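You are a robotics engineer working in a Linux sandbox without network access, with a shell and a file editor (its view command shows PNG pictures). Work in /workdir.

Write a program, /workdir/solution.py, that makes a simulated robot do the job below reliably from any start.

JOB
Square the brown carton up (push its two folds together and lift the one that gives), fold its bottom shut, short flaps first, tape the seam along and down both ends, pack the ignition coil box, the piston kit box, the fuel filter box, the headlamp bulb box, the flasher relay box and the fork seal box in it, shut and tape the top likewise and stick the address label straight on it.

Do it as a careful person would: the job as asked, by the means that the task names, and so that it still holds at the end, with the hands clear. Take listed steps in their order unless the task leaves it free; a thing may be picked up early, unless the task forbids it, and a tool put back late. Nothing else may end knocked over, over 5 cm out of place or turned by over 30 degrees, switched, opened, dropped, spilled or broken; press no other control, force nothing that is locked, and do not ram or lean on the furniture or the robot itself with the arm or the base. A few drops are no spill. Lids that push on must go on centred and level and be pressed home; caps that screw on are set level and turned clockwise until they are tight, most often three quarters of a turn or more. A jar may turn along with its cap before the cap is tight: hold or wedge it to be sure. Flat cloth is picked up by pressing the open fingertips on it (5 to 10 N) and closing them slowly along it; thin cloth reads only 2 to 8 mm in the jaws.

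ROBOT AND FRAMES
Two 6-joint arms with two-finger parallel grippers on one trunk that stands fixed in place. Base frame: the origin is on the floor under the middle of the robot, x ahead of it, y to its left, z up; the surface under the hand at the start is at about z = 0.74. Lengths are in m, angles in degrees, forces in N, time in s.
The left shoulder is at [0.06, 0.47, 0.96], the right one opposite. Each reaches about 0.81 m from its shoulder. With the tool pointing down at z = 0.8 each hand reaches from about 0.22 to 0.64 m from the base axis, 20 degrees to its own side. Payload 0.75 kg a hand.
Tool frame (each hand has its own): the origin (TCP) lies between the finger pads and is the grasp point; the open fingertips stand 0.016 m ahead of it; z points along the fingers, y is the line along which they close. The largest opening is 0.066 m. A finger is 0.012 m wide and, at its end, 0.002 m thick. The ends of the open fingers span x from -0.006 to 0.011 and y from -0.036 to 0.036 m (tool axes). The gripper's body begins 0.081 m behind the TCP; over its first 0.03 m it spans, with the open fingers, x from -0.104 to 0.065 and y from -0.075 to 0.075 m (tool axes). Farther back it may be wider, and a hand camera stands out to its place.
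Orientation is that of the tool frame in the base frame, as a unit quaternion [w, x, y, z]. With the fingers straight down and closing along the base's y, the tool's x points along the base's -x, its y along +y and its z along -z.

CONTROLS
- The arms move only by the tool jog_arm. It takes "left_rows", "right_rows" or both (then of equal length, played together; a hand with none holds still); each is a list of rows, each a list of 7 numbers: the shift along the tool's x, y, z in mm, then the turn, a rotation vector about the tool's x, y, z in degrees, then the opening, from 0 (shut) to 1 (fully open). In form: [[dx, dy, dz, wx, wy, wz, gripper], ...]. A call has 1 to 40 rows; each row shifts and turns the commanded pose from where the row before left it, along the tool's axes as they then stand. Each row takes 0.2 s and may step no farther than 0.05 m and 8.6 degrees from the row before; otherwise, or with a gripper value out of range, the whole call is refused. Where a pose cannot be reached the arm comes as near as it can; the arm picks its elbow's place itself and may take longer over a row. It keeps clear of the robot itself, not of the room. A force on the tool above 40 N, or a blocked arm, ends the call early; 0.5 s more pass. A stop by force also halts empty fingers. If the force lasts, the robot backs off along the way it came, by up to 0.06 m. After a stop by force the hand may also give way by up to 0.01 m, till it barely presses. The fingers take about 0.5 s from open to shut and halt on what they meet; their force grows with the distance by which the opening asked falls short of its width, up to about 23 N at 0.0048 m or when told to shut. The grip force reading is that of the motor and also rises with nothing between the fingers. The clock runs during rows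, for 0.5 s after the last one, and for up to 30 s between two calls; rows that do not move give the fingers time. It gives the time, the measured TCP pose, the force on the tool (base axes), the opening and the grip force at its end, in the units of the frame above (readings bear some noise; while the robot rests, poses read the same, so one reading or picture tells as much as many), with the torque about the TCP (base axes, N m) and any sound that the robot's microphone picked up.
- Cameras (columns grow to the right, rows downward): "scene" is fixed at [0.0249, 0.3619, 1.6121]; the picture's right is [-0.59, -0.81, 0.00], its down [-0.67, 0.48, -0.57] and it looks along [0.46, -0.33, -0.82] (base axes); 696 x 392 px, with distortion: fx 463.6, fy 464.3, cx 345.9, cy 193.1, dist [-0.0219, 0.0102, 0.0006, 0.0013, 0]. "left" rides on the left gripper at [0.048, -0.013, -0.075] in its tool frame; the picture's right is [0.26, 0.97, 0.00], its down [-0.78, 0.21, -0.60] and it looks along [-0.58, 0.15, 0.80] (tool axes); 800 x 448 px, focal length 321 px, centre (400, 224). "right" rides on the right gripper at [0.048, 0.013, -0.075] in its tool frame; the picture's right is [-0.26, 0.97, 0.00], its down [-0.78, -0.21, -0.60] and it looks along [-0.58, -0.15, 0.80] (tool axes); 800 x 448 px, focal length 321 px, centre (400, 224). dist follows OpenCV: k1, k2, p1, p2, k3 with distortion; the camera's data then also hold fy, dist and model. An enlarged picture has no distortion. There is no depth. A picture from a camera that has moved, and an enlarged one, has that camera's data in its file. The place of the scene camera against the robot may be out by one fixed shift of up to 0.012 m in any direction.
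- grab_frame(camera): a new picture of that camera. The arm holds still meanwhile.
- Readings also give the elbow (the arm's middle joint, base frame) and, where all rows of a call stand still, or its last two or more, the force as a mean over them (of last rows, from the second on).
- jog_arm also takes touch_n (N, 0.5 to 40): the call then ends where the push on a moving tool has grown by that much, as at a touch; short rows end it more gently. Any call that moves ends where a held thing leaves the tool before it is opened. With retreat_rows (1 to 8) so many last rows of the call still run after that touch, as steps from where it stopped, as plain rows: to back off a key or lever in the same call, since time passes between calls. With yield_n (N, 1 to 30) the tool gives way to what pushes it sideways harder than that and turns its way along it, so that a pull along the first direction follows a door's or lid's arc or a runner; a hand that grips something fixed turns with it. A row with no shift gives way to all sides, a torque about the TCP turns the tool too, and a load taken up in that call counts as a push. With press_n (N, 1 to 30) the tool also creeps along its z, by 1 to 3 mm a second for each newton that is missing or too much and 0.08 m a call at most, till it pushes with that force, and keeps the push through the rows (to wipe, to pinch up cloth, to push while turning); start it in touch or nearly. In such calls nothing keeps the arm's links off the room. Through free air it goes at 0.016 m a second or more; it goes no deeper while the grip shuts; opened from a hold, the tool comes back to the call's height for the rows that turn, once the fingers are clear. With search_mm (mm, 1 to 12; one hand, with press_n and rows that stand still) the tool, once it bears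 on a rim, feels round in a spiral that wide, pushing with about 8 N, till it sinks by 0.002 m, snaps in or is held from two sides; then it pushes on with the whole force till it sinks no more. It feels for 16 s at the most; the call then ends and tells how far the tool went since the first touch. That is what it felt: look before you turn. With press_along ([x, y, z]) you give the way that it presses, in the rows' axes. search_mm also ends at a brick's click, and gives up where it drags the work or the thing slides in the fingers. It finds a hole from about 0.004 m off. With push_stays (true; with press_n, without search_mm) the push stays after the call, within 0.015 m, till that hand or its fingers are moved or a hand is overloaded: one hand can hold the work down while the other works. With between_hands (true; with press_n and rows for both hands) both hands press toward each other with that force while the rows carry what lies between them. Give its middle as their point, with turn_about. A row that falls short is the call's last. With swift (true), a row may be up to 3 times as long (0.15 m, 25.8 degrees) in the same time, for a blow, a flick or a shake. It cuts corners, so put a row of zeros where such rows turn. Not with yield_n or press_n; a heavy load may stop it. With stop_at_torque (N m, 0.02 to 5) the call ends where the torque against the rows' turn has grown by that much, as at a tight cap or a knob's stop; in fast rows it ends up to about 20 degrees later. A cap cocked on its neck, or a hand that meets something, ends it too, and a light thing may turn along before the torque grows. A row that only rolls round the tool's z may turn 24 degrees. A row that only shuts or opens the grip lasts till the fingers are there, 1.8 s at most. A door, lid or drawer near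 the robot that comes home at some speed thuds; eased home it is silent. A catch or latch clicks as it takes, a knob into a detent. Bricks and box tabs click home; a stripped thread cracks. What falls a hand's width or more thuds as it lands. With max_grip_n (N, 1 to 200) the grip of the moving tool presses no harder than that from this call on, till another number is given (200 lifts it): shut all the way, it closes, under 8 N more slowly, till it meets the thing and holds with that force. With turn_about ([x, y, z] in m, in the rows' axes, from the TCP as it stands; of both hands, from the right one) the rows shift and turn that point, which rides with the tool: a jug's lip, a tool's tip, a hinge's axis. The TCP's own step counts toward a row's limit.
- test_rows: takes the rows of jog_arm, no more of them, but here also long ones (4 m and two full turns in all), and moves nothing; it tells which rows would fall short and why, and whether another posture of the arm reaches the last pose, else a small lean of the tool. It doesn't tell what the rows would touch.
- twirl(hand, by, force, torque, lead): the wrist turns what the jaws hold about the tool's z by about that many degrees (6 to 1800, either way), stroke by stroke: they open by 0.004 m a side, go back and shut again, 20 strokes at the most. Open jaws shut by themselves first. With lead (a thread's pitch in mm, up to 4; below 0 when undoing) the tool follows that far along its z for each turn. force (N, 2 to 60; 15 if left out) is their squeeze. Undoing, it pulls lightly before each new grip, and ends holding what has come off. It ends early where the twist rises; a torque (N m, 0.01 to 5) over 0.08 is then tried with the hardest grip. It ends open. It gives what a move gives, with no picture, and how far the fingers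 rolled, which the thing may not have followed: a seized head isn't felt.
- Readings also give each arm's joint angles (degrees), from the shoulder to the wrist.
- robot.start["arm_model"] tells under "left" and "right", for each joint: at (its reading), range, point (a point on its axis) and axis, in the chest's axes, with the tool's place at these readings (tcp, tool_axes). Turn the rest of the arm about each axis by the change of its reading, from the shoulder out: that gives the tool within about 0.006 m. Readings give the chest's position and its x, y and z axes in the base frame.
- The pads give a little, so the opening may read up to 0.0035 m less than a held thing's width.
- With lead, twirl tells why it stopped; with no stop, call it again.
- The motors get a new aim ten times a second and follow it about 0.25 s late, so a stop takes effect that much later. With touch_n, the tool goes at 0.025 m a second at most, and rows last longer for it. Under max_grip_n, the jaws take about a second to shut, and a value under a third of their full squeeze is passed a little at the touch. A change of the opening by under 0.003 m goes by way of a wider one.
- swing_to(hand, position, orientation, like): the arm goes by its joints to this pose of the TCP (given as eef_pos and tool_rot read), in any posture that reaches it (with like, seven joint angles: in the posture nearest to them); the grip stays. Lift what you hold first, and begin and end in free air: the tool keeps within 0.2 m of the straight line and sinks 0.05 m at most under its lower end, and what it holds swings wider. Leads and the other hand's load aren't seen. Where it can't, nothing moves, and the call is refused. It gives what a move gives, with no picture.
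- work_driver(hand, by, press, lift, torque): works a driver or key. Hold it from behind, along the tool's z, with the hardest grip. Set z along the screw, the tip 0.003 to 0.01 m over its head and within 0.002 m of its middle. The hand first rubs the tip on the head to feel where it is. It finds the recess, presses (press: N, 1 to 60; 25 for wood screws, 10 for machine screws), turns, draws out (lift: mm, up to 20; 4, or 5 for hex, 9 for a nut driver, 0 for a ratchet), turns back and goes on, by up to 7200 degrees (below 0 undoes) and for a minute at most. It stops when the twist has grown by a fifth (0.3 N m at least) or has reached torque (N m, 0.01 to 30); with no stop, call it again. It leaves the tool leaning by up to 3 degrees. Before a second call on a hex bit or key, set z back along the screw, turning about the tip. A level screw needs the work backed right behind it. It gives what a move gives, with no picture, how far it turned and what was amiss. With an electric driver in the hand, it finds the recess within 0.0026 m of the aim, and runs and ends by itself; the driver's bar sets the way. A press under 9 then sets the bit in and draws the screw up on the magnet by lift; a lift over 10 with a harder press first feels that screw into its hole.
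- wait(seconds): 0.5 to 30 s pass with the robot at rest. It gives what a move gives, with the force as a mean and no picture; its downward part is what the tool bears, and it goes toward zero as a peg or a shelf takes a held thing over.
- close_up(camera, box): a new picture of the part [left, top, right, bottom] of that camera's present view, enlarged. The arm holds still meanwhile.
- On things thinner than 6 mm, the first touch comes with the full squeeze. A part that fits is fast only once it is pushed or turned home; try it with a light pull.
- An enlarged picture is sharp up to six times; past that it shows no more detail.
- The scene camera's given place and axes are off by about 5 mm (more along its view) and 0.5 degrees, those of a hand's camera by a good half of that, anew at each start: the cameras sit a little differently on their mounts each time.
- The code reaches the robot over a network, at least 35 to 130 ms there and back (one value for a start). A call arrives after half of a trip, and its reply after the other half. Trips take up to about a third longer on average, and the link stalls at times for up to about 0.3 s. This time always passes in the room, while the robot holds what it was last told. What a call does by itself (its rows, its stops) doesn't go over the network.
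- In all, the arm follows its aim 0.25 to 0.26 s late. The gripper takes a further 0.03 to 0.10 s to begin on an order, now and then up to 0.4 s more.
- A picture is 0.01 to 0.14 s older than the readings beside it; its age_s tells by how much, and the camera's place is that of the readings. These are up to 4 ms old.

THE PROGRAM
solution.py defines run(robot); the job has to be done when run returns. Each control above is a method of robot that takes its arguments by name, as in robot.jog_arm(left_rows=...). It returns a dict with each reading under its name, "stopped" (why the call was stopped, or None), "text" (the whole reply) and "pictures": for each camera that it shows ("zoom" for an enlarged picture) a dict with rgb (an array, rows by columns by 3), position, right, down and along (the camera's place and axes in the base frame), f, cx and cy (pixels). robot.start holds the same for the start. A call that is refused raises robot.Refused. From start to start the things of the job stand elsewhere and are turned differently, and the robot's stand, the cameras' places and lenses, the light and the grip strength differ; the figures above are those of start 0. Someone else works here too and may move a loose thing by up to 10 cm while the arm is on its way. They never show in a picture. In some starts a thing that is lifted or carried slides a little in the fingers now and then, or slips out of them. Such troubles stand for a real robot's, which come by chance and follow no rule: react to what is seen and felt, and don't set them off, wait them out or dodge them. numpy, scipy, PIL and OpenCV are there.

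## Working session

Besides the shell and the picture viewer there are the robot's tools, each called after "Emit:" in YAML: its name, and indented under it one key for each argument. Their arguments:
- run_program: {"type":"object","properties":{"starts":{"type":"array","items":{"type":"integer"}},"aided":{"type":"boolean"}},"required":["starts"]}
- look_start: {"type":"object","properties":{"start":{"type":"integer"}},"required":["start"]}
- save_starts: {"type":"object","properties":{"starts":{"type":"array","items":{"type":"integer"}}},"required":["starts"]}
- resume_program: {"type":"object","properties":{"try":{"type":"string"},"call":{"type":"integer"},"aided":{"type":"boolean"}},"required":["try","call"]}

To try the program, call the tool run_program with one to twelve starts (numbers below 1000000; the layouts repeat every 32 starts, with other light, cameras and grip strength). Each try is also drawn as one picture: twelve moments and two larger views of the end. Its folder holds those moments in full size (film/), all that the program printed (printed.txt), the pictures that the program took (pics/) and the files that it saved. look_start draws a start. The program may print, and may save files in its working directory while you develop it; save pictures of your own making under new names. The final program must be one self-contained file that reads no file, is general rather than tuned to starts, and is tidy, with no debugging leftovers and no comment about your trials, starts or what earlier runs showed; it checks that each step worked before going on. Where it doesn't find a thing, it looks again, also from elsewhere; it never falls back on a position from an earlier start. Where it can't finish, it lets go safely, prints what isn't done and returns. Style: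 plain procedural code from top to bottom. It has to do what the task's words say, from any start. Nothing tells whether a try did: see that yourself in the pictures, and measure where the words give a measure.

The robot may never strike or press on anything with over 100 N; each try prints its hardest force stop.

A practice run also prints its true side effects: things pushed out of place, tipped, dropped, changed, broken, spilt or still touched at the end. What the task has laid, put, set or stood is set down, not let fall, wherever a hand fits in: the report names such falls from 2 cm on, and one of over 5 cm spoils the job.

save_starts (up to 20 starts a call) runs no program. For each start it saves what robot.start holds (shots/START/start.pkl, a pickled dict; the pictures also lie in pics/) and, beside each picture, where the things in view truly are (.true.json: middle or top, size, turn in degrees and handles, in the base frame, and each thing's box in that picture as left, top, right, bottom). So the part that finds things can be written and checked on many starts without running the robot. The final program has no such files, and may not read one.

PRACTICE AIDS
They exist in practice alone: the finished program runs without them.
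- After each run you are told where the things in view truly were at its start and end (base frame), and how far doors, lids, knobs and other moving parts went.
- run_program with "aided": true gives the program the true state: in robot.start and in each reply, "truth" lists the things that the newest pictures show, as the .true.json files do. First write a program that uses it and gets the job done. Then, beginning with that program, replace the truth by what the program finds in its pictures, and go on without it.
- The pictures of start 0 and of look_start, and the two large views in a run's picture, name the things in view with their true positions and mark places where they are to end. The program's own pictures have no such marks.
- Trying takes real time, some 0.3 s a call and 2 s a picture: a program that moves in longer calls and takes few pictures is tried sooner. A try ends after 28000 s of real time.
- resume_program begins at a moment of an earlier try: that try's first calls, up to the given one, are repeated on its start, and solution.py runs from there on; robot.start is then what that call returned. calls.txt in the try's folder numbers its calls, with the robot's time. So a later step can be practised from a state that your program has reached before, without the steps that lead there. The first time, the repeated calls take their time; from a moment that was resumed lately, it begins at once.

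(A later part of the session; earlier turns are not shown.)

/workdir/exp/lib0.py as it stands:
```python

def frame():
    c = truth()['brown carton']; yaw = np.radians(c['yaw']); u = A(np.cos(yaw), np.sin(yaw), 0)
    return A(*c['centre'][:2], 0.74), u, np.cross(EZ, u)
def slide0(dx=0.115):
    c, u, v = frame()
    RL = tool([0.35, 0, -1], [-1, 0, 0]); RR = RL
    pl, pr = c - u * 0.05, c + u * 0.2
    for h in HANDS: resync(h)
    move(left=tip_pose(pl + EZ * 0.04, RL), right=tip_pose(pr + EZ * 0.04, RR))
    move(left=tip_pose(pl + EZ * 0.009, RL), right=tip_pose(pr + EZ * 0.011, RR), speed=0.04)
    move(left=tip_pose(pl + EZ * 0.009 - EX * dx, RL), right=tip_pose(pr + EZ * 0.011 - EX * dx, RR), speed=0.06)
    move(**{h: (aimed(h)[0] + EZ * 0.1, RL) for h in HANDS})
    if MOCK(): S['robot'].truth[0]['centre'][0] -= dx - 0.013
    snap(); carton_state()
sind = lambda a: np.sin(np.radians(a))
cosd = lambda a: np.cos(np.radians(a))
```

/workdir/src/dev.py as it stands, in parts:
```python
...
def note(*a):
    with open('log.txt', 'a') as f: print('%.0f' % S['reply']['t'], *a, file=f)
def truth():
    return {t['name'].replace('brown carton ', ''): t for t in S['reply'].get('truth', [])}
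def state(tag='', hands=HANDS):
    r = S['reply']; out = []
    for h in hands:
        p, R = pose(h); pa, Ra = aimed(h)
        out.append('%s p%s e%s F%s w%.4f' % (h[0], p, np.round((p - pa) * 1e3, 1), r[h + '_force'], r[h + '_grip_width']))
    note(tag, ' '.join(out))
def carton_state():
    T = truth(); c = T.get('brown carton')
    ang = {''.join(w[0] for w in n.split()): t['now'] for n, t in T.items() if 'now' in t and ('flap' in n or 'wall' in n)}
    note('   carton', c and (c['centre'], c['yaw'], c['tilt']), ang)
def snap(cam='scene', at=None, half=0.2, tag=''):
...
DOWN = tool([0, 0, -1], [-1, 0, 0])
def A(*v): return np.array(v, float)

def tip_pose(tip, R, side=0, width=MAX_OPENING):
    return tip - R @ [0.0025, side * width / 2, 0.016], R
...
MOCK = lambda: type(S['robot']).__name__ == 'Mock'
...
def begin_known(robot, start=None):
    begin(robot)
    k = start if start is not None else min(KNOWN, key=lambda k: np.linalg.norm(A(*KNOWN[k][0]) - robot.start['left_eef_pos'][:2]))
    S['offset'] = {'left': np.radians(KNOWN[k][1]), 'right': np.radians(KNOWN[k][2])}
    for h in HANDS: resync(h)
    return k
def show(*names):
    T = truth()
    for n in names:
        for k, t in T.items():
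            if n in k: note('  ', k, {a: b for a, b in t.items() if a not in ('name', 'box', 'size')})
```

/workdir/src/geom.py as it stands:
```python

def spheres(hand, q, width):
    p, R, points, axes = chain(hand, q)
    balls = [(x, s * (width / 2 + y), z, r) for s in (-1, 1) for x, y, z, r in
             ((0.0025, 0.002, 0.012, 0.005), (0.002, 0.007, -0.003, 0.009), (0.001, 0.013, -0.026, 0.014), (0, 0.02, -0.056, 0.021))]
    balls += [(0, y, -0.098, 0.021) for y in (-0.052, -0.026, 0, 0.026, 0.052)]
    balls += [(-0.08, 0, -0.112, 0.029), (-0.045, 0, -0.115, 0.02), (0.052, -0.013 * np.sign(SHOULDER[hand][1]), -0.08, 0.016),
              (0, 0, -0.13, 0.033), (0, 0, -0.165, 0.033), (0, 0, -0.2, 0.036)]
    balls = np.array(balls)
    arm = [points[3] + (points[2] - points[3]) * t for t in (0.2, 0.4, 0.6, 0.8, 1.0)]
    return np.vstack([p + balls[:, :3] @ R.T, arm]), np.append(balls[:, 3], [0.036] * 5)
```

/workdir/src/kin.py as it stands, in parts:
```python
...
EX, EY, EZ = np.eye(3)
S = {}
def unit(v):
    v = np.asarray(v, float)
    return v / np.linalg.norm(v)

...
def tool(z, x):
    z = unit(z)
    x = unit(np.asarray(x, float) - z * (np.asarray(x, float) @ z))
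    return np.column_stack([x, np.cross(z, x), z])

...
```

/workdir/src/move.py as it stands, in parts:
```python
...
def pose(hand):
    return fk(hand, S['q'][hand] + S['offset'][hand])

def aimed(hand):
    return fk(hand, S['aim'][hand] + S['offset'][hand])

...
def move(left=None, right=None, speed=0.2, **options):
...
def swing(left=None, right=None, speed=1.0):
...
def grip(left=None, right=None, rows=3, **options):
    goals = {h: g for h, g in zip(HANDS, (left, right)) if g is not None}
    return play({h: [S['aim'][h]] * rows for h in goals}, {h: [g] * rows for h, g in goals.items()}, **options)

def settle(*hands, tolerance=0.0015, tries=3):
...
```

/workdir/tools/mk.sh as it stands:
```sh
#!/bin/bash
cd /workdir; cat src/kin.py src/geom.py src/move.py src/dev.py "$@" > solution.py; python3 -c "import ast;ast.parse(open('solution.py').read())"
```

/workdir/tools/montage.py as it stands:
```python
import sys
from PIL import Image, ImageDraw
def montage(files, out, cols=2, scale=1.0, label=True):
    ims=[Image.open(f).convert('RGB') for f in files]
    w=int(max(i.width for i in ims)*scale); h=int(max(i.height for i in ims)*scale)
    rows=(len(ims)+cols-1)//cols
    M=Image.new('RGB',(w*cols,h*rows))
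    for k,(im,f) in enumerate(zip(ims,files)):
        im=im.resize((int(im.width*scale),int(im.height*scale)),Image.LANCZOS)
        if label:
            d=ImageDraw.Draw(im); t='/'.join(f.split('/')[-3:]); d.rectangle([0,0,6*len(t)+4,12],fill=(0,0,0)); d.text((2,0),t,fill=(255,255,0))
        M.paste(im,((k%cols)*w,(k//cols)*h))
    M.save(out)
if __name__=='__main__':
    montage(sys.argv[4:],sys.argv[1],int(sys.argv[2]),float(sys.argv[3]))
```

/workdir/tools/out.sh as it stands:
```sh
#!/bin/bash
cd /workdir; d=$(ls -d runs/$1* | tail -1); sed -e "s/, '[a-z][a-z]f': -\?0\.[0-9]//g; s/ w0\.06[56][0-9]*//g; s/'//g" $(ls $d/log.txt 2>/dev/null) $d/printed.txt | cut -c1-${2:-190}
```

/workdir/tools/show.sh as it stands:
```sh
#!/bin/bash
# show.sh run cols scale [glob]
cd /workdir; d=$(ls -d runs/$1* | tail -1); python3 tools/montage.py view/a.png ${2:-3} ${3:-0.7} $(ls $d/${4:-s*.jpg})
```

View /workdir/view/b.png

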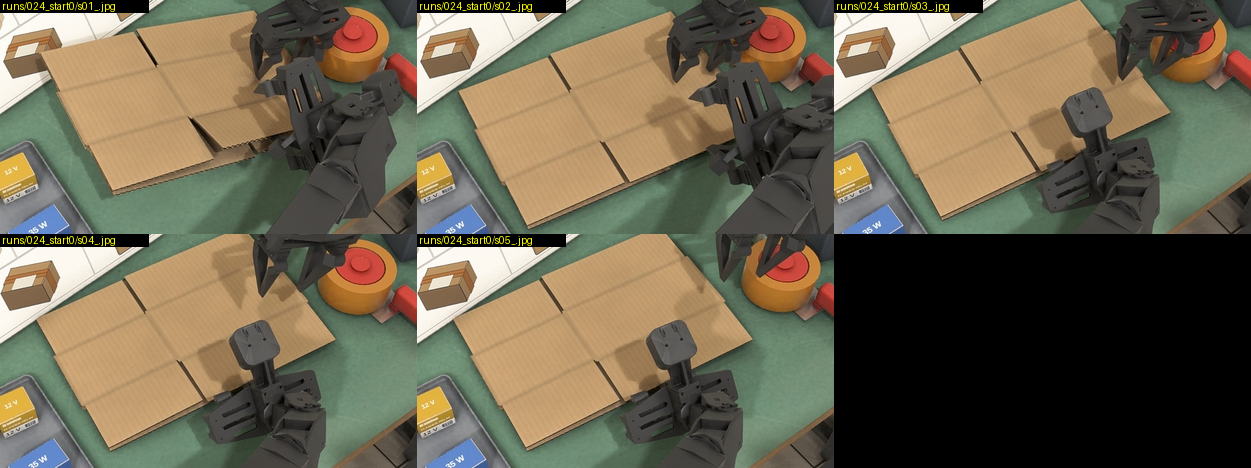

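View /workdir/view/a.png

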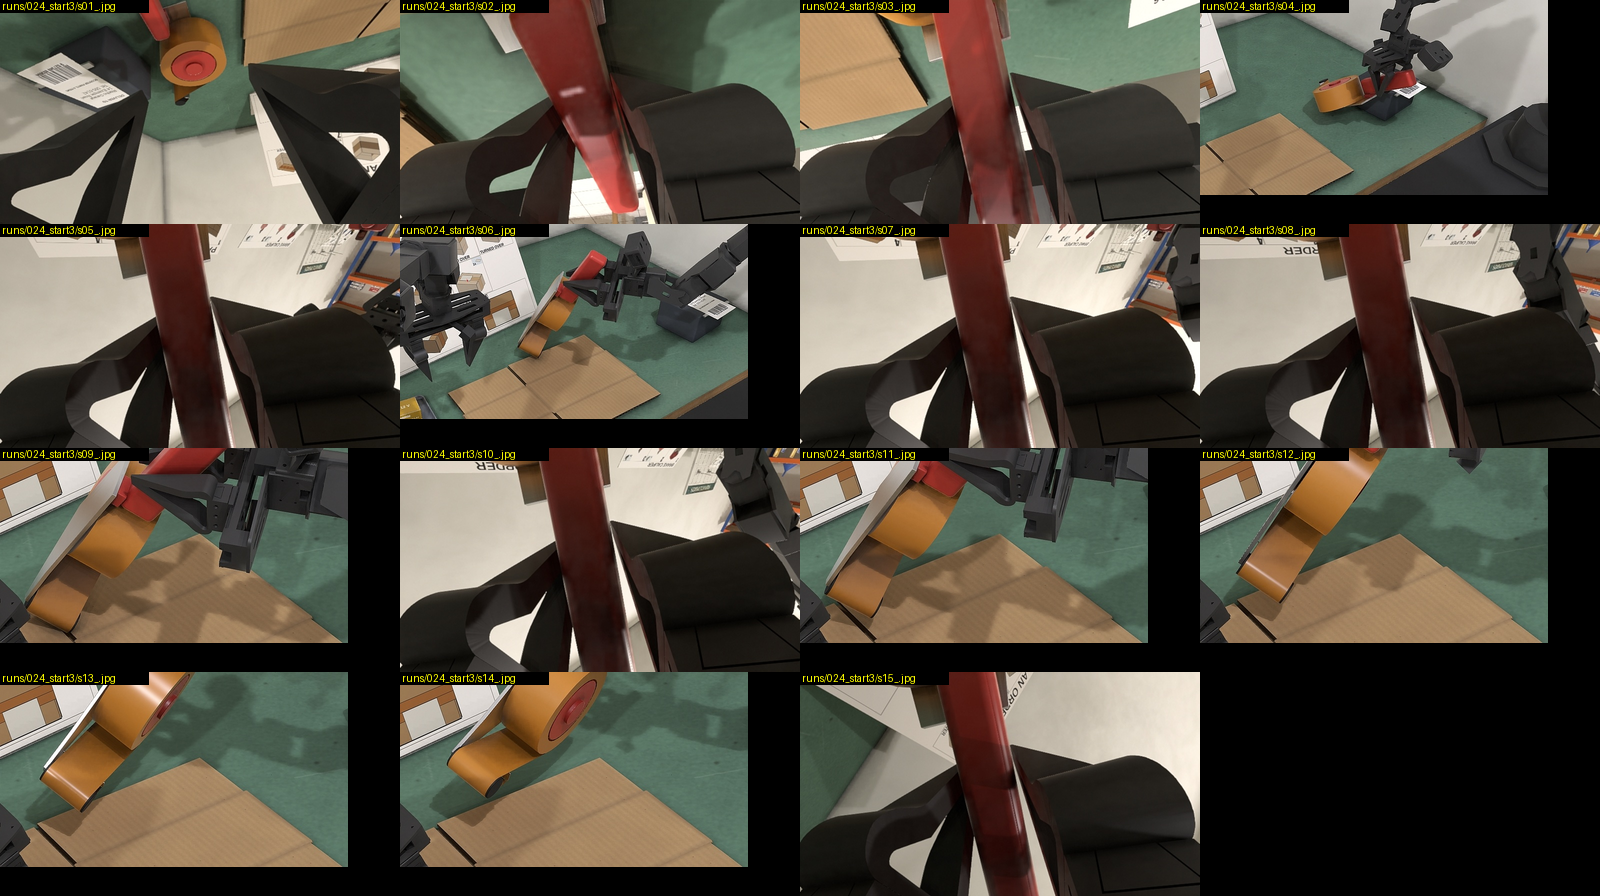

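```bash
cd /workdir && tools/out.sh 024_start3 170| head -9; tools/out.sh 024_start1 170| head -9; tools/out.sh 024_start5 | head -3;  tools/show.sh 024_start5 4 0.5
```

```text
4    red tape gun {centre: [0.424, -0.328, 0.769], yaw: 0.0, tilt: 0, foot_top_z: [0.74, 0.798], handles: [[0.33, -0.345, 0.769]]}
12 grip r p[ 0.354 -0.346  0.76 ] e[-1.2 -1.4 -1.1] F[0.6, -0.5, 9.4] w0.0218
12    red tape gun {centre: [0.424, -0.329, 0.769], yaw: 0.0, tilt: 0, foot_top_z: [0.739, 0.799], handles: [[0.33, -0.347, 0.769]]}
16 lift r p[ 0.356 -0.345  0.879] e[ 0.8  0.2 -2. ] F[1.6, -0.4, -6.1] w0.0217
16    red tape gun {centre: [0.423, -0.327, 0.845], yaw: 0.0, tilt: 35, foot_top_z: [0.73, 0.96], handles: [[0.347, -0.345, 0.899]]}
29 nose down r p[ 0.464 -0.104  0.979] e[-1.9  1.4 -6.9] F[0.2, 1.3, -1.5] w0.0217
29    red tape gun {centre: [0.504, -0.12, 0.912], yaw: 10.0, tilt: 117, foot_top_z: [0.752, 1.072], handles: [[0.445, -0.115, 0.986]]}
34 stopped stopped in row 5 (right hand): the force on the tool changed by as much as was asked; the commanded pose now lies on the rows line, as far along as t
36 touch r p[ 0.464 -0.104  0.968] e[ 0.1  0.1 -0.3] F[-1.5, -2.4, 1.3] w0.0217
4    red tape gun {centre: [0.455, -0.307, 0.769], yaw: 7.0, tilt: 0, foot_top_z: [0.74, 0.798], handles: [[0.364, -0.336, 0.769]]}
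13 grip r p[ 0.392 -0.334  0.76 ] e[ 3.1 -1.1 -0.7] F[-1.1, -1.4, 1.0] w0.0217
13    red tape gun {centre: [0.455, -0.306, 0.769], yaw: 6.0, tilt: 0, foot_top_z: [0.74, 0.798], handles: [[0.364, -0.334, 0.769]]}
17 lift r p[ 0.386 -0.336  0.877] e[-2.8 -3.3 -4.2] F[0.3, 0.3, -7.5] w0.0217
17    red tape gun {centre: [0.451, -0.308, 0.861], yaw: 7.0, tilt: 23, foot_top_z: [0.773, 0.949], handles: [[0.368, -0.335, 0.898]]}
29 nose down r p[ 0.501 -0.088  0.978] e[-2.5  0.6 -7.3] F[0.1, 0.7, -1.8] w0.0217
29    red tape gun {centre: [0.535, -0.107, 0.92], yaw: -3.0, tilt: 110, foot_top_z: [0.755, 1.086], handles: [[0.481, -0.091, 0.997]]}
34 stopped stopped in row 5 (right hand): the force on the tool changed by as much as was asked; the commanded pose now lies on the rows line, as far along as t
36 touch r p[ 0.501 -0.088  0.966] e[-0.5  0.2  0.2] F[-1.1, -1.2, 3.6] w0.0217
14 stopped stopped in row 2 (right hand): the force on the tool passed its limit at 40 N (the readings are from after the stop); the commanded pose is now the me
15 pinch r p[ 0.406 -0.46   0.837] e[1.9 0.1 3.7] F[-15.5, -1.1, 16.5] w0.0001
15    address label {centre: [0.46, -0.461, 0.825], yaw: -93.0, tilt: 0, foot_top_z: [0.815, 0.835]}
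```

View /workdir/view/a.png

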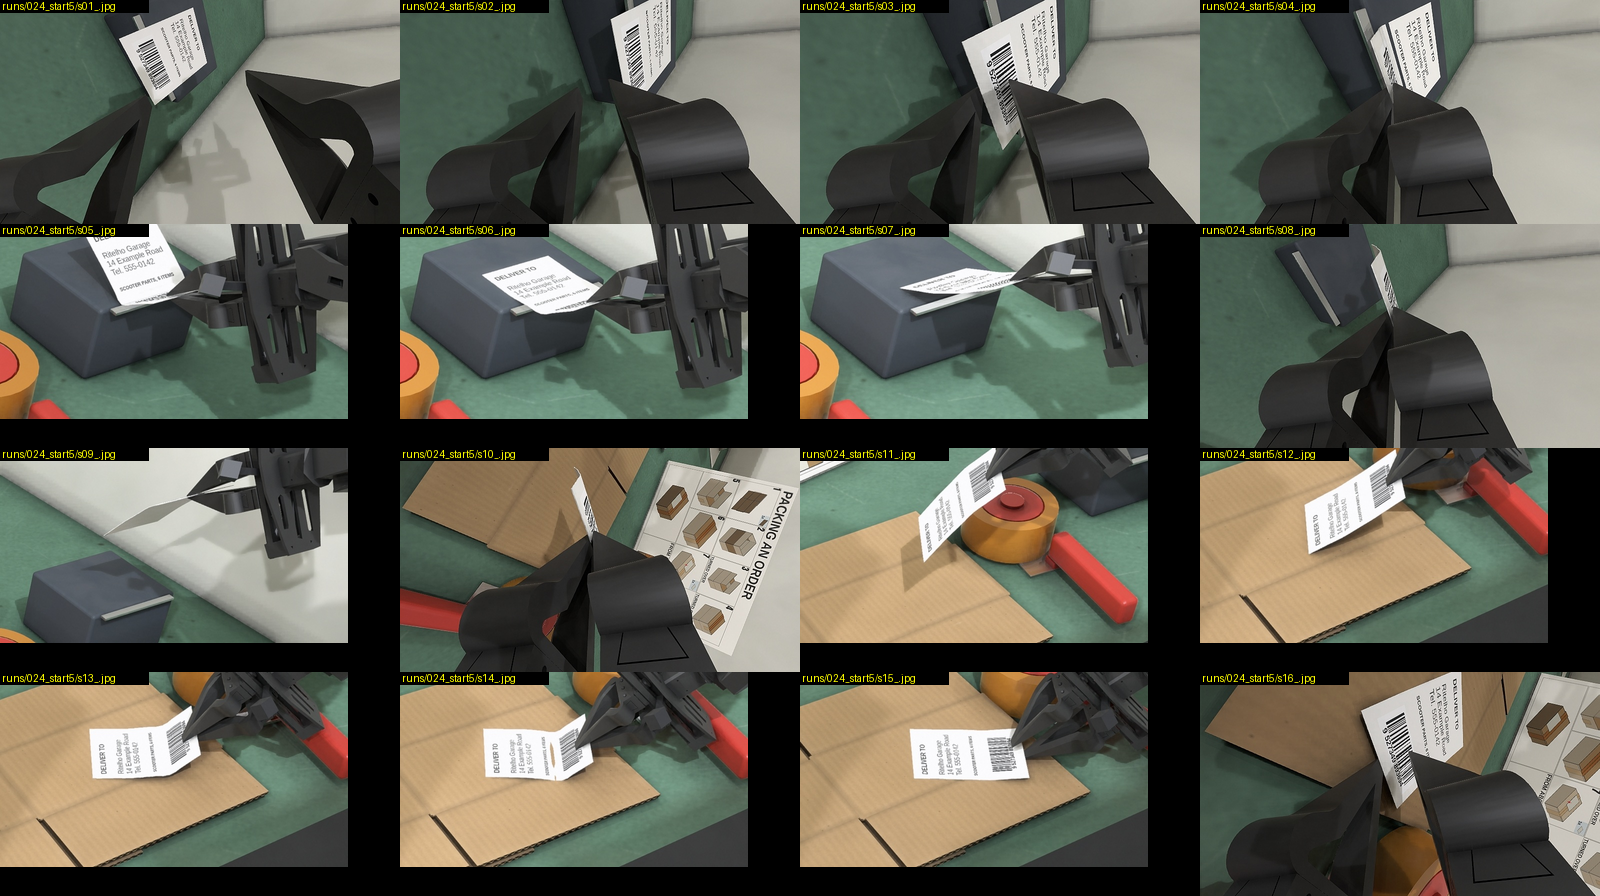

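```bash
cd /workdir && cat > exp/e13.py <<'E'
def square_test(extra, vr):
    c, u, v = frame()
    P = lambda a, b, z: c + u * a + v * b + EZ * z
    hinge = P(0.11, 0, 0)
    RP = tool(v * sind(12) - EZ * cosd(12), -v)
    H = lambda a, b, z: (P(a, b, z) - RP @ [-0.005, 0, 0.016], RP, 0.8)
    RR = tool(-u * sind(12) - EZ * cosd(12), -u)
    F = lambda a, z: (P(a, vr, z) - RR @ [0.008, 0, 0.016], RR)
    move(left=[H(0.0, -0.135, 0.1), H(0.0, -0.135, 0.03)], right=[F(0.268, 0.12), F(0.268, 0.08)])
    move(left=H(0.0, -0.135, 0.008), speed=0.04); settle('left'); state('low')
    move(left=H(0.0, -0.117, 0.008), speed=0.02); state('in'); snap('left'); carton_state()
    move(left=H(0.0, -0.117, -0.01), speed=0.02); state('pressed'); snap('left'); snap(); carton_state()
    c0 = c; c, u, v = frame()
    move(right=F(0.268, 0.03), speed=0.1); move(right=F(0.268, 0.003), speed=0.04); state('low')
    move(right=F(0.256 - extra * 0.6, 0.003), speed=0.02); state('push'); carton_state()
    for a in (5, 10, 15, 20, 27, 35, 42):
        move(right=F(0.11 + 0.148 * cosd(a) - extra, 0.003 + 0.148 * sind(a)), speed=0.02); state('lift %d' % a); carton_state()
        if a in (15, 27, 42): snap(at=hinge, half=0.2); carton_state()
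    for a in (30, 20, 10):
        move(right=F(0.11 + 0.148 * cosd(a), 0.003 + 0.148 * sind(a)), speed=0.03); state('back %d' % a); carton_state()
    p, R = aimed('right'); move(right=[(p + u * 0.015, R), (p + u * 0.015 + EZ * 0.1, R)], speed=0.05); state('release'); snap(at=hinge, half=0.2); carton_state()

def gun_pose():
    g = truth()['red tape gun']; h = A(*g['handles'][0]); yaw = np.radians(g['yaw'])
    return h, A(np.cos(yaw), np.sin(yaw), 0)
def gun_in_hand():
    g = truth()['red tape gun']; h = A(*g['handles'][0]); p, R = pose('right')
    d = R.T @ (A(*g['centre']) - h); w = EY * np.sign(d[1]); f = unit(d * [1, 0, 1])
    note('   in hand: handle', R.T @ (h - p), 'd', d, 'incline', np.degrees(np.arctan2(f[0], f[2])))
    return R.T @ (h - p) + f * 0.2355, np.column_stack([f, w, np.cross(f, w)])
def gun_test(incline, tilt, press):
    c, u, v = frame()
    move(right=(A(0.33, -0.3, 0.93), tool([0.6, 0, -1], [-1, 0, 0])), left=(A(0.4, 0.2, 0.95), DOWN)); snap('right'); show('tape')
    h, f = gun_pose(); w = np.cross(EZ, f)
    RG = tool(f * cosd(incline) - EZ * sind(incline), f)
    g = h + f * 0.044 - EZ * 0.005
    swing(right=(g - RG[:, 2] * 0.1, RG)); move(right=(g, RG, 0.65), speed=0.1); grip(right=0, rows=5); state('grip', ['right']); snap(); gun_in_hand()
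    move(right=(g + EZ * 0.15, RG), speed=0.08); state('lift', ['right']); snap(at=g + EZ * 0.1, half=0.25); roller, G = gun_in_hand()
    def gun(p, Gn):
        R = Gn @ G.T
        return p - R @ roller, R
    m = -v
    def Gm(t):
        f = -EZ * cosd(t) - m * sind(t); w = -m * cosd(t) + EZ * sind(t)
        return np.column_stack([f, w, np.cross(f, w)])
    p0 = c + u * 0.17 + v * 0.04
    move(right=(g + EZ * 0.25, RG), speed=0.1); swing(right=gun(p0 + EZ * 0.12, Gm(tilt)), speed=0.5); snap(at=p0 + EZ * 0.2, half=0.25); roller, G = gun_in_hand()
    move(right=gun(p0 + EZ * 0.045, Gm(tilt)), speed=0.1); state('nose down', ['right']); snap('right'); show('tape')
    RH = tool(u * 0.7 - EZ, -u)
    move(left=[tip_pose(c + u * 0.05 + EZ * 0.06, RH)]); move(left=tip_pose(c + u * 0.05 + EZ * 0.008, RH), speed=0.04); snap('left')
    move(right=gun(p0 + EZ * 0.0, Gm(tilt)), speed=0.02, touch_n=2); state('touch', ['right']); snap('left'); show('tape')
    p, R = aimed('right')
    move(right=(p - EZ * press, R), speed=0.02); state('press', ['right'])
    for k in range(1, 6):
        move(right=(p - EZ * press + m * 0.02 * k, R), speed=0.03); state('draw', ['right']); gun_in_hand()
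    snap('left'); snap(at=p0 + EZ * 0.05, half=0.12); show('tape')
    for k in range(1, 3):
        move(right=(p + m * 0.1 + EZ * 0.02 * k, R), speed=0.03); state('raise', ['right'])
    snap('left'); snap(at=p0 + EZ * 0.05, half=0.12); show('tape'); gun_in_hand()
    p1 = p + R @ roller + m * 0.1 + EZ * 0.04
    for t in (0, -20, -40):
        move(right=gun(p1, Gm(t)), speed=0.05); state('tilt %d' % t, ['right']); snap(at=p0 + EZ * 0.05, half=0.12); gun_in_hand()
    move(right=gun(p1 + m * 0.03, Gm(-40)), speed=0.05); state('pull', ['right']); snap('left'); snap(at=p0 + EZ * 0.05, half=0.12); show('tape')

def run(robot):
    k = begin_known(robot)
    {0: lambda: square_test(0.025, -0.087), 5: lambda: square_test(0.012, -0.087), 1: lambda: gun_test(90, 25, 0.005), 3: lambda: gun_test(78, 10, 0.003)}[k]()
E
cat > tools/m.sh <<'E'
#!/bin/bash
for s in "$@"; do python3 /workdir/tools/mock.py $s 2>&1 | grep -E "WARN|mock ok|Error|line .*test" | cut -c1-220; done
E
chmod +x tools/m.sh; tools/mk.sh exp/lib0.py exp/e13.py; tools/m.sh 0 5 1 3
```

```text
mock ok, t=33
WARN call 2 {'left body': -20} | square_test move(left=H(0.0, -0.135, 0.008), speed=0.04); settle('left'); state('l
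WARN call 3 {'left body': -18} | square_test move(left=H(0.0, -0.135, 0.008), speed=0.04); settle('left'); state('l
WARN call 4 {'left body': -21} | square_test move(left=H(0.0, -0.135, 0.008), speed=0.04); settle('left'); state('l
WARN call 5 {'left body': -15} | square_test move(left=H(0.0, -0.117, 0.008), speed=0.02); state('in'); snap('left'
WARN call 6 {'left body': -16} | square_test move(left=H(0.0, -0.117, -0.01), speed=0.02); state('pressed'); snap('
WARN call 7 {'left body': -16} | square_test move(right=F(0.268, 0.03), speed=0.1); move(right=F(0.268, 0.003), spe
WARN call 8 {'left body': -16} | square_test move(right=F(0.268, 0.03), speed=0.1); move(right=F(0.268, 0.003), spe
WARN call 9 {'left body': -16} | square_test move(right=F(0.256 - extra * 0.6, 0.003), speed=0.02); state('push'); 
WARN call 10 {'left body': -16} | square_test move(right=F(0.11 + 0.148 * cosd(a) - extra, 0.003 + 0.148 * sind(a)),
WARN call 11 {'left body': -16} | square_test move(right=F(0.11 + 0.148 * cosd(a) - extra, 0.003 + 0.148 * sind(a)),
WARN call 12 {'left body': -16} | square_test move(right=F(0.11 + 0.148 * cosd(a) - extra, 0.003 + 0.148 * sind(a)),
WARN call 13 {'left body': -16} | square_test move(right=F(0.11 + 0.148 * cosd(a) - extra, 0.003 + 0.148 * sind(a)),
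WARN call 14 {'left body': -16} | square_test move(right=F(0.11 + 0.148 * cosd(a) - extra, 0.003 + 0.148 * sind(a)),
WARN call 15 {'left body': -16} | square_test move(right=F(0.11 + 0.148 * cosd(a) - extra, 0.003 + 0.148 * sind(a)),
WARN call 16 {'left body': -16} | square_test move(right=F(0.11 + 0.148 * cosd(a) - extra, 0.003 + 0.148 * sind(a)),
WARN call 17 {'left body': -16} | square_test move(right=F(0.11 + 0.148 * cosd(a), 0.003 + 0.148 * sind(a)), speed=0
WARN call 18 {'left body': -16} | square_test move(right=F(0.11 + 0.148 * cosd(a), 0.003 + 0.148 * sind(a)), speed=0
WARN call 19 {'left body': -16} | square_test move(right=F(0.11 + 0.148 * cosd(a), 0.003 + 0.148 * sind(a)), speed=0
WARN call 20 {'left body': -16} | square_test p, R = aimed('right'); move(right=[(p + u * 0.015, R), (p + u * 0.015 
mock ok, t=33
  File "/workdir/solution.py", line 373, in gun_test
    raise ValueError('%s hand cannot reach %s %s %s' % (hand, np.round(p, 3), np.round(R.T, 2).tolist(), q if q is None else np.degrees(q).round()))
ValueError: right hand cannot reach [ 0.507 -0.011  1.216] [[0.36, -0.51, -0.78], [-0.91, -0.0, -0.42], [0.22, 0.86, -0.46]] None
  File "/workdir/solution.py", line 373, in gun_test
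    raise ValueError('%s hand cannot reach %s %s %s' % (hand, np.round(p, 3), np.round(R.T, 2).tolist(), q if q is None else np.degrees(q).round()))
ValueError: right hand cannot reach [ 0.509 -0.041  1.127] [[0.09, -0.79, -0.6], [-0.98, 0.02, -0.17], [0.15, 0.61, -0.78]] None
```

```bash
cd /workdir && python3 - <<'E'
s=open('exp/e13.py').read()
s=s.replace("def gun_in_hand():\n","def gun_in_hand():\n    if MOCK():\n        if 'gih' not in S: S['gih'] = gun_in_hand2()\n        return S['gih']\n    return gun_in_hand2()\ndef gun_in_hand2():\n")
s=s.replace("5: lambda: square_test(0.012, -0.087), 1: lambda","1: lambda: square_test(0.012, -0.087), 5: lambda")
open('exp/e13.py','w').write(s)
E
tools/mk.sh exp/lib0.py exp/e13.py; tools/m.sh 1 5 3
```

```text
mock ok, t=33
WARN call 7 {'right q5': -6} | gun_test move(right=(g + EZ * 0.25, RG), speed=0.1); swing(right=gun(p0 + EZ * 
WARN call 8 {'right q5': -8} | gun_test move(right=(g + EZ * 0.25, RG), speed=0.1); swing(right=gun(p0 + EZ * 
mock ok, t=57
mock ok, t=49
```

Emit:
run_program:
  starts: [0,1,3,5]
  aided: true

```text
start 0: the program ran to its end; ended at 40 s after 31 calls; force stops 2, the hardest at 40 N; side effects: post carton front bottom is still touched; picture: runs/025_start0/film.png
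truly, at the start (base frame, m): brown carton middle [0.494, 0.052, 0.742], turned -93.0 degrees; ignition coil box middle [0.557, 0.345, 0.764], turned -90.0 degrees; brown carton inside top [0.45, 0.055, 0.818], turned -93.0 degrees; piston kit box middle [0.37, 0.365, 0.765], turned -88.0 degrees; fuel filter box middle [0.462, 0.358, 0.762], turned -95.0 degrees; headlamp bulb box middle [0.458, 0.248, 0.763], turned -89.0 degrees; flasher relay box middle [0.552, 0.235, 0.763], turned -96.0 degrees; fork seal box middle [0.366, 0.259, 0.756], turned -94.0 degrees; address label middle [0.454, -0.464, 0.815], turned -107.0 degrees; brown carton back bottom flap middle [0.396, -0.092, 0.751], turned to 0.0 degrees (shut 90.0, open 0.0); order tray middle [0.46, 0.303, 0.746], turned -92.0 degrees; brown carton front bottom flap middle [0.405, 0.057, 0.742], turned to 0.0 degrees (shut 90.0, open 0.0); brown carton left bottom flap middle [0.411, 0.092, 0.748], turned to 0.0 degrees (shut 90.0, open 0.0); new pad pin middle [0.537, 0.508, 0.766], turned 35.0 degrees; brown carton back wall middle [0.485, -0.098, 0.751], turned to 178.0 degrees (shut 90.0, open 0.0); brown carton left wall middle [0.496, 0.087, 0.748], turned to 2.0 degrees (shut 90.0, open 0.0)
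truly, at the end (base frame, m): brown carton middle [0.502, 0.046, 0.742], turned -93.0 degrees; ignition coil box middle [0.557, 0.345, 0.764], turned -90.0 degrees; piston kit box middle [0.37, 0.365, 0.765], turned -88.0 degrees; fuel filter box middle [0.462, 0.358, 0.762], turned -95.0 degrees; headlamp bulb box middle [0.458, 0.248, 0.763], turned -89.0 degrees; flasher relay box middle [0.552, 0.235, 0.763], turned -96.0 degrees; fork seal box middle [0.366, 0.259, 0.756], turned -94.0 degrees; address label middle [0.454, -0.464, 0.815], turned -107.0 degrees; brown carton front bottom flap middle [0.413, 0.05, 0.742], turned to -0.1 degrees (shut 90.0, open 0.0); brown carton left bottom flap middle [0.419, 0.085, 0.748], turned to 0.4 degrees (shut 90.0, open 0.0); brown carton left wall middle [0.504, 0.081, 0.748], turned to 2.0 degrees (shut 90.0, open 0.0); brown carton back bottom flap middle [0.406, -0.099, 0.751], turned to 0.5 degrees (shut 90.0, open 0.0); red tape gun middle [0.431, -0.327, 0.769], turned -8.0 degrees; brown carton right bottom flap middle [0.408, -0.135, 0.744], turned to -0.1 degrees (shut 90.0, open 0.0); brown carton back wall middle [0.495, -0.104, 0.751], turned to 178.0 degrees (shut 90.0, open 0.0); brown carton left top flap middle [0.589, 0.077, 0.748], turned to 0.0 degrees (shut 90.0, open 0.0)
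truly, parts that move: brown carton back bottom flap turns from 90 (shut) to 0 (open) degrees: 0 at the start, 0 to 0.6 on the way, 0.5 at the end; brown carton front bottom flap turns from 90 (shut) to 0 (open) degrees: 0 at the start, -0.2 to 0 on the way, -0.1 at the end; brown carton left bottom flap turns from 90 (shut) to 0 (open) degrees: 0 at the start, 0 to 0.4 on the way, 0.4 at the end; brown carton back wall turns from 90 (shut) to 0 (open) degrees: 178 at the start, 178 to 178 on the way, 178 at the end; brown carton left wall turns from 90 (shut) to 0 (open) degrees: 2 at the start, 2 to 2 on the way, 2 at the end; brown carton back top flap turns from 90 (shut) to 0 (open) degrees: 0 at the start, 0 to 0 on the way, 0 at the end; brown carton left top flap turns from 90 (shut) to 0 (open) degrees: 0 at the start, 0 to 0 on the way, 0 at the end; brown carton right bottom flap turns from 90 (shut) to 0 (open) degrees: -0 at the start, -0.2 to -0 on the way, -0.1 at the end

start 1: the program ran to its end; ended at 35 s after 29 calls; force stops 0; side effects: post carton front bottom is still touched; picture: runs/025_start1/film.png
truly, at the start (base frame, m): brown carton middle [0.46, 0.05, 0.742], turned -90.0 degrees; ignition coil box middle [0.557, 0.342, 0.764], turned -96.0 degrees; brown carton inside top [0.415, 0.05, 0.818], turned -90.0 degrees; piston kit box middle [0.374, 0.379, 0.765], turned -94.0 degrees; fuel filter box middle [0.464, 0.364, 0.762], turned -101.0 degrees; headlamp bulb box middle [0.45, 0.255, 0.763], turned -95.0 degrees; flasher relay box middle [0.543, 0.232, 0.763], turned -102.0 degrees; fork seal box middle [0.36, 0.274, 0.756], turned -100.0 degrees; address label middle [0.538, -0.474, 0.815],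 turned -98.0 degrees; order tray middle [0.457, 0.309, 0.746], turned -98.0 degrees; brown carton back bottom flap middle [0.371, -0.1, 0.751], turned to 0.0 degrees (shut 90.0, open 0.0); new pad pin middle [0.537, 0.508, 0.766], turned 35.0 degrees; brown carton front bottom flap middle [0.371, 0.05, 0.742], turned to 0.0 degrees (shut 90.0, open 0.0); brown carton left bottom flap middle [0.375, 0.085, 0.748], turned to 0.0 degrees (shut 90.0, open 0.0); brown carton left wall middle [0.46, 0.085, 0.748], turned to 2.0 degrees (shut 90.0, open 0.0); brown carton back wall middle [0.46, -0.1, 0.751], turned to 178.0 degrees (shut 90.0, open 0.0)
truly, at the end (base frame, m): brown carton middle [0.469, 0.048, 0.742], turned -89.0 degrees; ignition coil box middle [0.557, 0.342, 0.764], turned -96.0 degrees; brown carton inside top [0.424, 0.047, 0.819], turned -89.0 degrees; piston kit box middle [0.374, 0.379, 0.765], turned -94.0 degrees; fuel filter box middle [0.464, 0.364, 0.762], turned -101.0 degrees; headlamp bulb box middle [0.45, 0.255, 0.763], turned -95.0 degrees; flasher relay box middle [0.543, 0.232, 0.763], turned -102.0 degrees; fork seal box middle [0.36, 0.274, 0.756], turned -100.0 degrees; address label middle [0.538, -0.474, 0.815], turned -98.0 degrees; brown carton front bottom flap middle [0.38, 0.047, 0.742], turned to -0.1 degrees (shut 90.0, open 0.0); brown carton left bottom flap middle [0.383, 0.082, 0.748], turned to 0.5 degrees (shut 90.0, open 0.0); brown carton left wall middle [0.468, 0.084, 0.748], turned to 2.0 degrees (shut 90.0, open 0.0); brown carton back bottom flap middle [0.383, -0.103, 0.752], turned to -1.1 degrees (shut 90.0, open 0.0); red tape gun middle [0.455, -0.307, 0.769], turned 7.0 degrees; brown carton back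 wall middle [0.472, -0.101, 0.751], turned to 178.0 degrees (shut 90.0, open 0.0); brown carton left top flap middle [0.553, 0.085, 0.748], turned to 0.0 degrees (shut 90.0, open 0.0)
truly, parts that move: brown carton back bottom flap turns from 90 (shut) to 0 (open) degrees: 0 at the start, -1.1 to 0 on the way, -1.1 at the end; brown carton front bottom flap turns from 90 (shut) to 0 (open) degrees: 0 at the start, -1.9 to 0 on the way, -0.1 at the end; brown carton left bottom flap turns from 90 (shut) to 0 (open) degrees: 0 at the start, 0 to 2.2 on the way, 0.5 at the end; brown carton left wall turns from 90 (shut) to 0 (open) degrees: 2 at the start, 2 to 3.5 on the way, 2 at the end; brown carton back wall turns from 90 (shut) to 0 (open) degrees: 178 at the start, 176.5 to 178 on the way, 178 at the end; brown carton back top flap turns from 90 (shut) to 0 (open) degrees: 0 at the start, 0 to 0 on the way, 0 at the end; brown carton left top flap turns from 90 (shut) to 0 (open) degrees: 0 at the start, 0 to 0 on the way, 0 at the end

start 3: the program ran to its end; ended at 50 s after 43 calls; force stops 0; side effects: post carton back is still touched; post gun is still touched; picture: runs/025_start3/film.png
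truly, at the start (base frame, m): brown carton middle [0.426, 0.034, 0.742], turned -91.0 degrees; ignition coil box middle [0.537, 0.35, 0.764], turned -94.0 degrees; brown carton inside top [0.382, 0.035, 0.818], turned -91.0 degrees; piston kit box middle [0.353, 0.382, 0.765], turned -92.0 degrees; fuel filter box middle [0.444, 0.37, 0.762], turned -99.0 degrees; headlamp bulb box middle [0.433, 0.26, 0.763], turned -93.0 degrees; flasher relay box middle [0.526, 0.241, 0.763], turned -100.0 degrees; fork seal box middle [0.342, 0.276, 0.756], turned -98.0 degrees; address label middle [0.415, -0.481, 0.815], turned -84.0 degrees; brown carton back bottom flap middle [0.334, -0.113, 0.751], turned to 0.0 degrees (shut 90.0, open 0.0); brown carton right bottom flap middle [0.337, -0.149, 0.744], turned to -0.0 degrees (shut 90.0, open 0.0); brown carton front bottom flap middle [0.338, 0.036, 0.742], turned to 0.0 degrees (shut 90.0, open 0.0); brown carton left bottom flap middle [0.342, 0.071, 0.748], turned to 0.0 degrees (shut 90.0, open 0.0); brown carton back wall middle [0.423, -0.116, 0.751], turned to 178.0 degrees (shut 90.0, open 0.0); order tray middle [0.438, 0.315, 0.746], turned -96.0 degrees; new pad pin middle [0.537, 0.508, 0.766], turned 35.0 degrees
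truly, at the end (base frame, m): brown carton middle [0.429, 0.03, 0.742], turned -92.0 degrees; ignition coil box middle [0.537, 0.35, 0.764], turned -94.0 degrees; brown carton inside top [0.384, 0.032, 0.818], turned -92.0 degrees; piston kit box middle [0.353, 0.382, 0.765], turned -92.0 degrees; fuel filter box middle [0.444, 0.37, 0.762], turned -99.0 degrees; headlamp bulb box middle [0.433, 0.26, 0.763], turned -93.0 degrees; fork seal box middle [0.342, 0.276, 0.756], turned -98.0 degrees; address label middle [0.415, -0.481, 0.815], turned -84.0 degrees; red tape gun middle [0.429, -0.139, 0.896], turned -179.0 degrees; brown carton left wall middle [0.43, 0.065, 0.748], turned to 2.0 degrees (shut 90.0, open 0.0); brown carton front top flap middle [0.517, 0.028, 0.742], turned to 0.0 degrees (shut 90.0, open 0.0); brown carton front bottom flap middle [0.34, 0.033, 0.742], turned to 0.1 degrees (shut 90.0, open 0.0); brown carton back wall middle [0.424, -0.12, 0.751], turned to 178.0 degrees (shut 90.0, open 0.0); brown carton left top flap middle [0.514, 0.063, 0.748], turned to 0.0 degrees (shut 90.0, open 0.0); brown carton left bottom flap middle [0.345, 0.068, 0.748], turned to 0.0 degrees (shut 90.0, open 0.0); brown carton back top flap middle [0.513, -0.122, 0.751], turned to 0.0 degrees (shut 90.0, open 0.0)
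truly, parts that move: brown carton back bottom flap turns from 90 (shut) to 0 (open) degrees: 0 at the start, 0 to 0 on the way, 0 at the end; brown carton right bottom flap turns from 90 (shut) to 0 (open) degrees: -0 at the start, -0 to -0 on the way, -0 at the end; brown carton front bottom flap turns from 90 (shut) to 0 (open) degrees: 0 at the start, 0 to 0.1 on the way, 0.1 at the end; brown carton left bottom flap turns from 90 (shut) to 0 (open) degrees: 0 at the start, 0 to 0 on the way, 0 at the end; brown carton back wall turns from 90 (shut) to 0 (open) degrees: 178 at the start, 178 to 178 on the way, 178 at the end; brown carton left wall turns from 90 (shut) to 0 (open) degrees: 2 at the start, 2 to 2 on the way, 2 at the end; brown carton right wall turns from 90 (shut) to 0 (open) degrees: 2 at the start, 2 to 2 on the way, 2 at the end; brown carton right top flap turns from 90 (shut) to 0 (open) degrees: -0 at the start, -0 to -0 on the way, -0 at the end

start 5: the program ran to its end; ended at 57 s after 44 calls; force stops 0; side effects: post carton back is still touched; post gun is still touched; picture: runs/025_start5/film.png
truly, at the start (base frame, m): brown carton middle [0.41, 0.05, 0.742], turned -90.0 degrees; ignition coil box middle [0.526, 0.341, 0.764], turned -87.0 degrees; brown carton inside top [0.365, 0.05, 0.818], turned -90.0 degrees; piston kit box middle [0.339, 0.352, 0.765], turned -85.0 degrees; fuel filter box middle [0.431, 0.35, 0.762], turned -92.0 degrees; headlamp bulb box middle [0.433, 0.24, 0.763], turned -86.0 degrees; flasher relay box middle [0.528, 0.231, 0.763], turned -93.0 degrees; fork seal box middle [0.34, 0.246, 0.756], turned -91.0 degrees; address label middle [0.455, -0.461, 0.815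], turned -93.0 degrees; new pad pin middle [0.487, 0.508, 0.766], turned 35.0 degrees; order tray middle [0.432, 0.295, 0.746], turned -89.0 degrees; new brake pad middle [0.55, 0.485, 0.783], turned -90.0 degrees; pad holder middle [0.525, 0.51, 0.753], turned -90.0 degrees; new brake pad middle [0.55, 0.535, 0.783], turned -90.0 degrees; brown carton back bottom flap middle [0.321, -0.1, 0.751], turned to 0.0 degrees (shut 90.0, open 0.0); brown carton front bottom flap middle [0.321, 0.05, 0.742], turned to 0.0 degrees (shut 90.0, open 0.0)
truly, at the end (base frame, m): brown carton middle [0.413, 0.046, 0.742], turned -91.0 degrees; ignition coil box middle [0.526, 0.341, 0.764], turned -87.0 degrees; brown carton inside top [0.369, 0.047, 0.818], turned -91.0 degrees; piston kit box middle [0.339, 0.352, 0.765], turned -85.0 degrees; fuel filter box middle [0.431, 0.35, 0.762], turned -92.0 degrees; headlamp bulb box middle [0.433, 0.24, 0.763], turned -86.0 degrees; flasher relay box middle [0.528, 0.231, 0.763], turned -93.0 degrees; fork seal box middle [0.34, 0.246, 0.756], turned -91.0 degrees; address label middle [0.455, -0.461, 0.815], turned -93.0 degrees; red tape gun middle [0.424, -0.119, 0.908], turned -178.0 degrees; brown carton left wall middle [0.414, 0.081, 0.748], turned to 2.0 degrees (shut 90.0, open 0.0); brown carton front top flap middle [0.502, 0.045, 0.742], turned to 0.1 degrees (shut 90.0, open 0.0); brown carton front bottom flap middle [0.325, 0.048, 0.742], turned to 0.1 degrees (shut 90.0, open 0.0); brown carton back wall middle [0.411, -0.104, 0.751], turned to 178.0 degrees (shut 90.0, open 0.0); brown carton left top flap middle [0.499, 0.08, 0.748], turned to 0.0 degrees (shut 90.0, open 0.0); brown carton left bottom flap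 middle [0.329, 0.083, 0.748], turned to 0.0 degrees (shut 90.0, open 0.0)
truly, parts that move: brown carton back bottom flap turns from 90 (shut) to 0 (open) degrees: 0 at the start, 0 to 0 on the way, 0 at the end; brown carton front bottom flap turns from 90 (shut) to 0 (open) degrees: 0 at the start, 0 to 0.1 on the way, 0.1 at the end; brown carton left wall turns from 90 (shut) to 0 (open) degrees: 2 at the start, 2 to 2 on the way, 2 at the end; brown carton left bottom flap turns from 90 (shut) to 0 (open) degrees: 0 at the start, 0 to 0 on the way, 0 at the end; brown carton right bottom flap turns from 90 (shut) to 0 (open) degrees: -0 at the start, -0 to -0 on the way, -0 at the end; brown carton left top flap turns from 90 (shut) to 0 (open) degrees: 0 at the start, 0 to 0 on the way, 0 at the end; brown carton right wall turns from 90 (shut) to 0 (open) degrees: 2 at the start, 2 to 2 on the way, 2 at the end; brown carton back wall turns from 90 (shut) to 0 (open) degrees: 178 at the start, 178 to 178 on the way, 178 at the end
```

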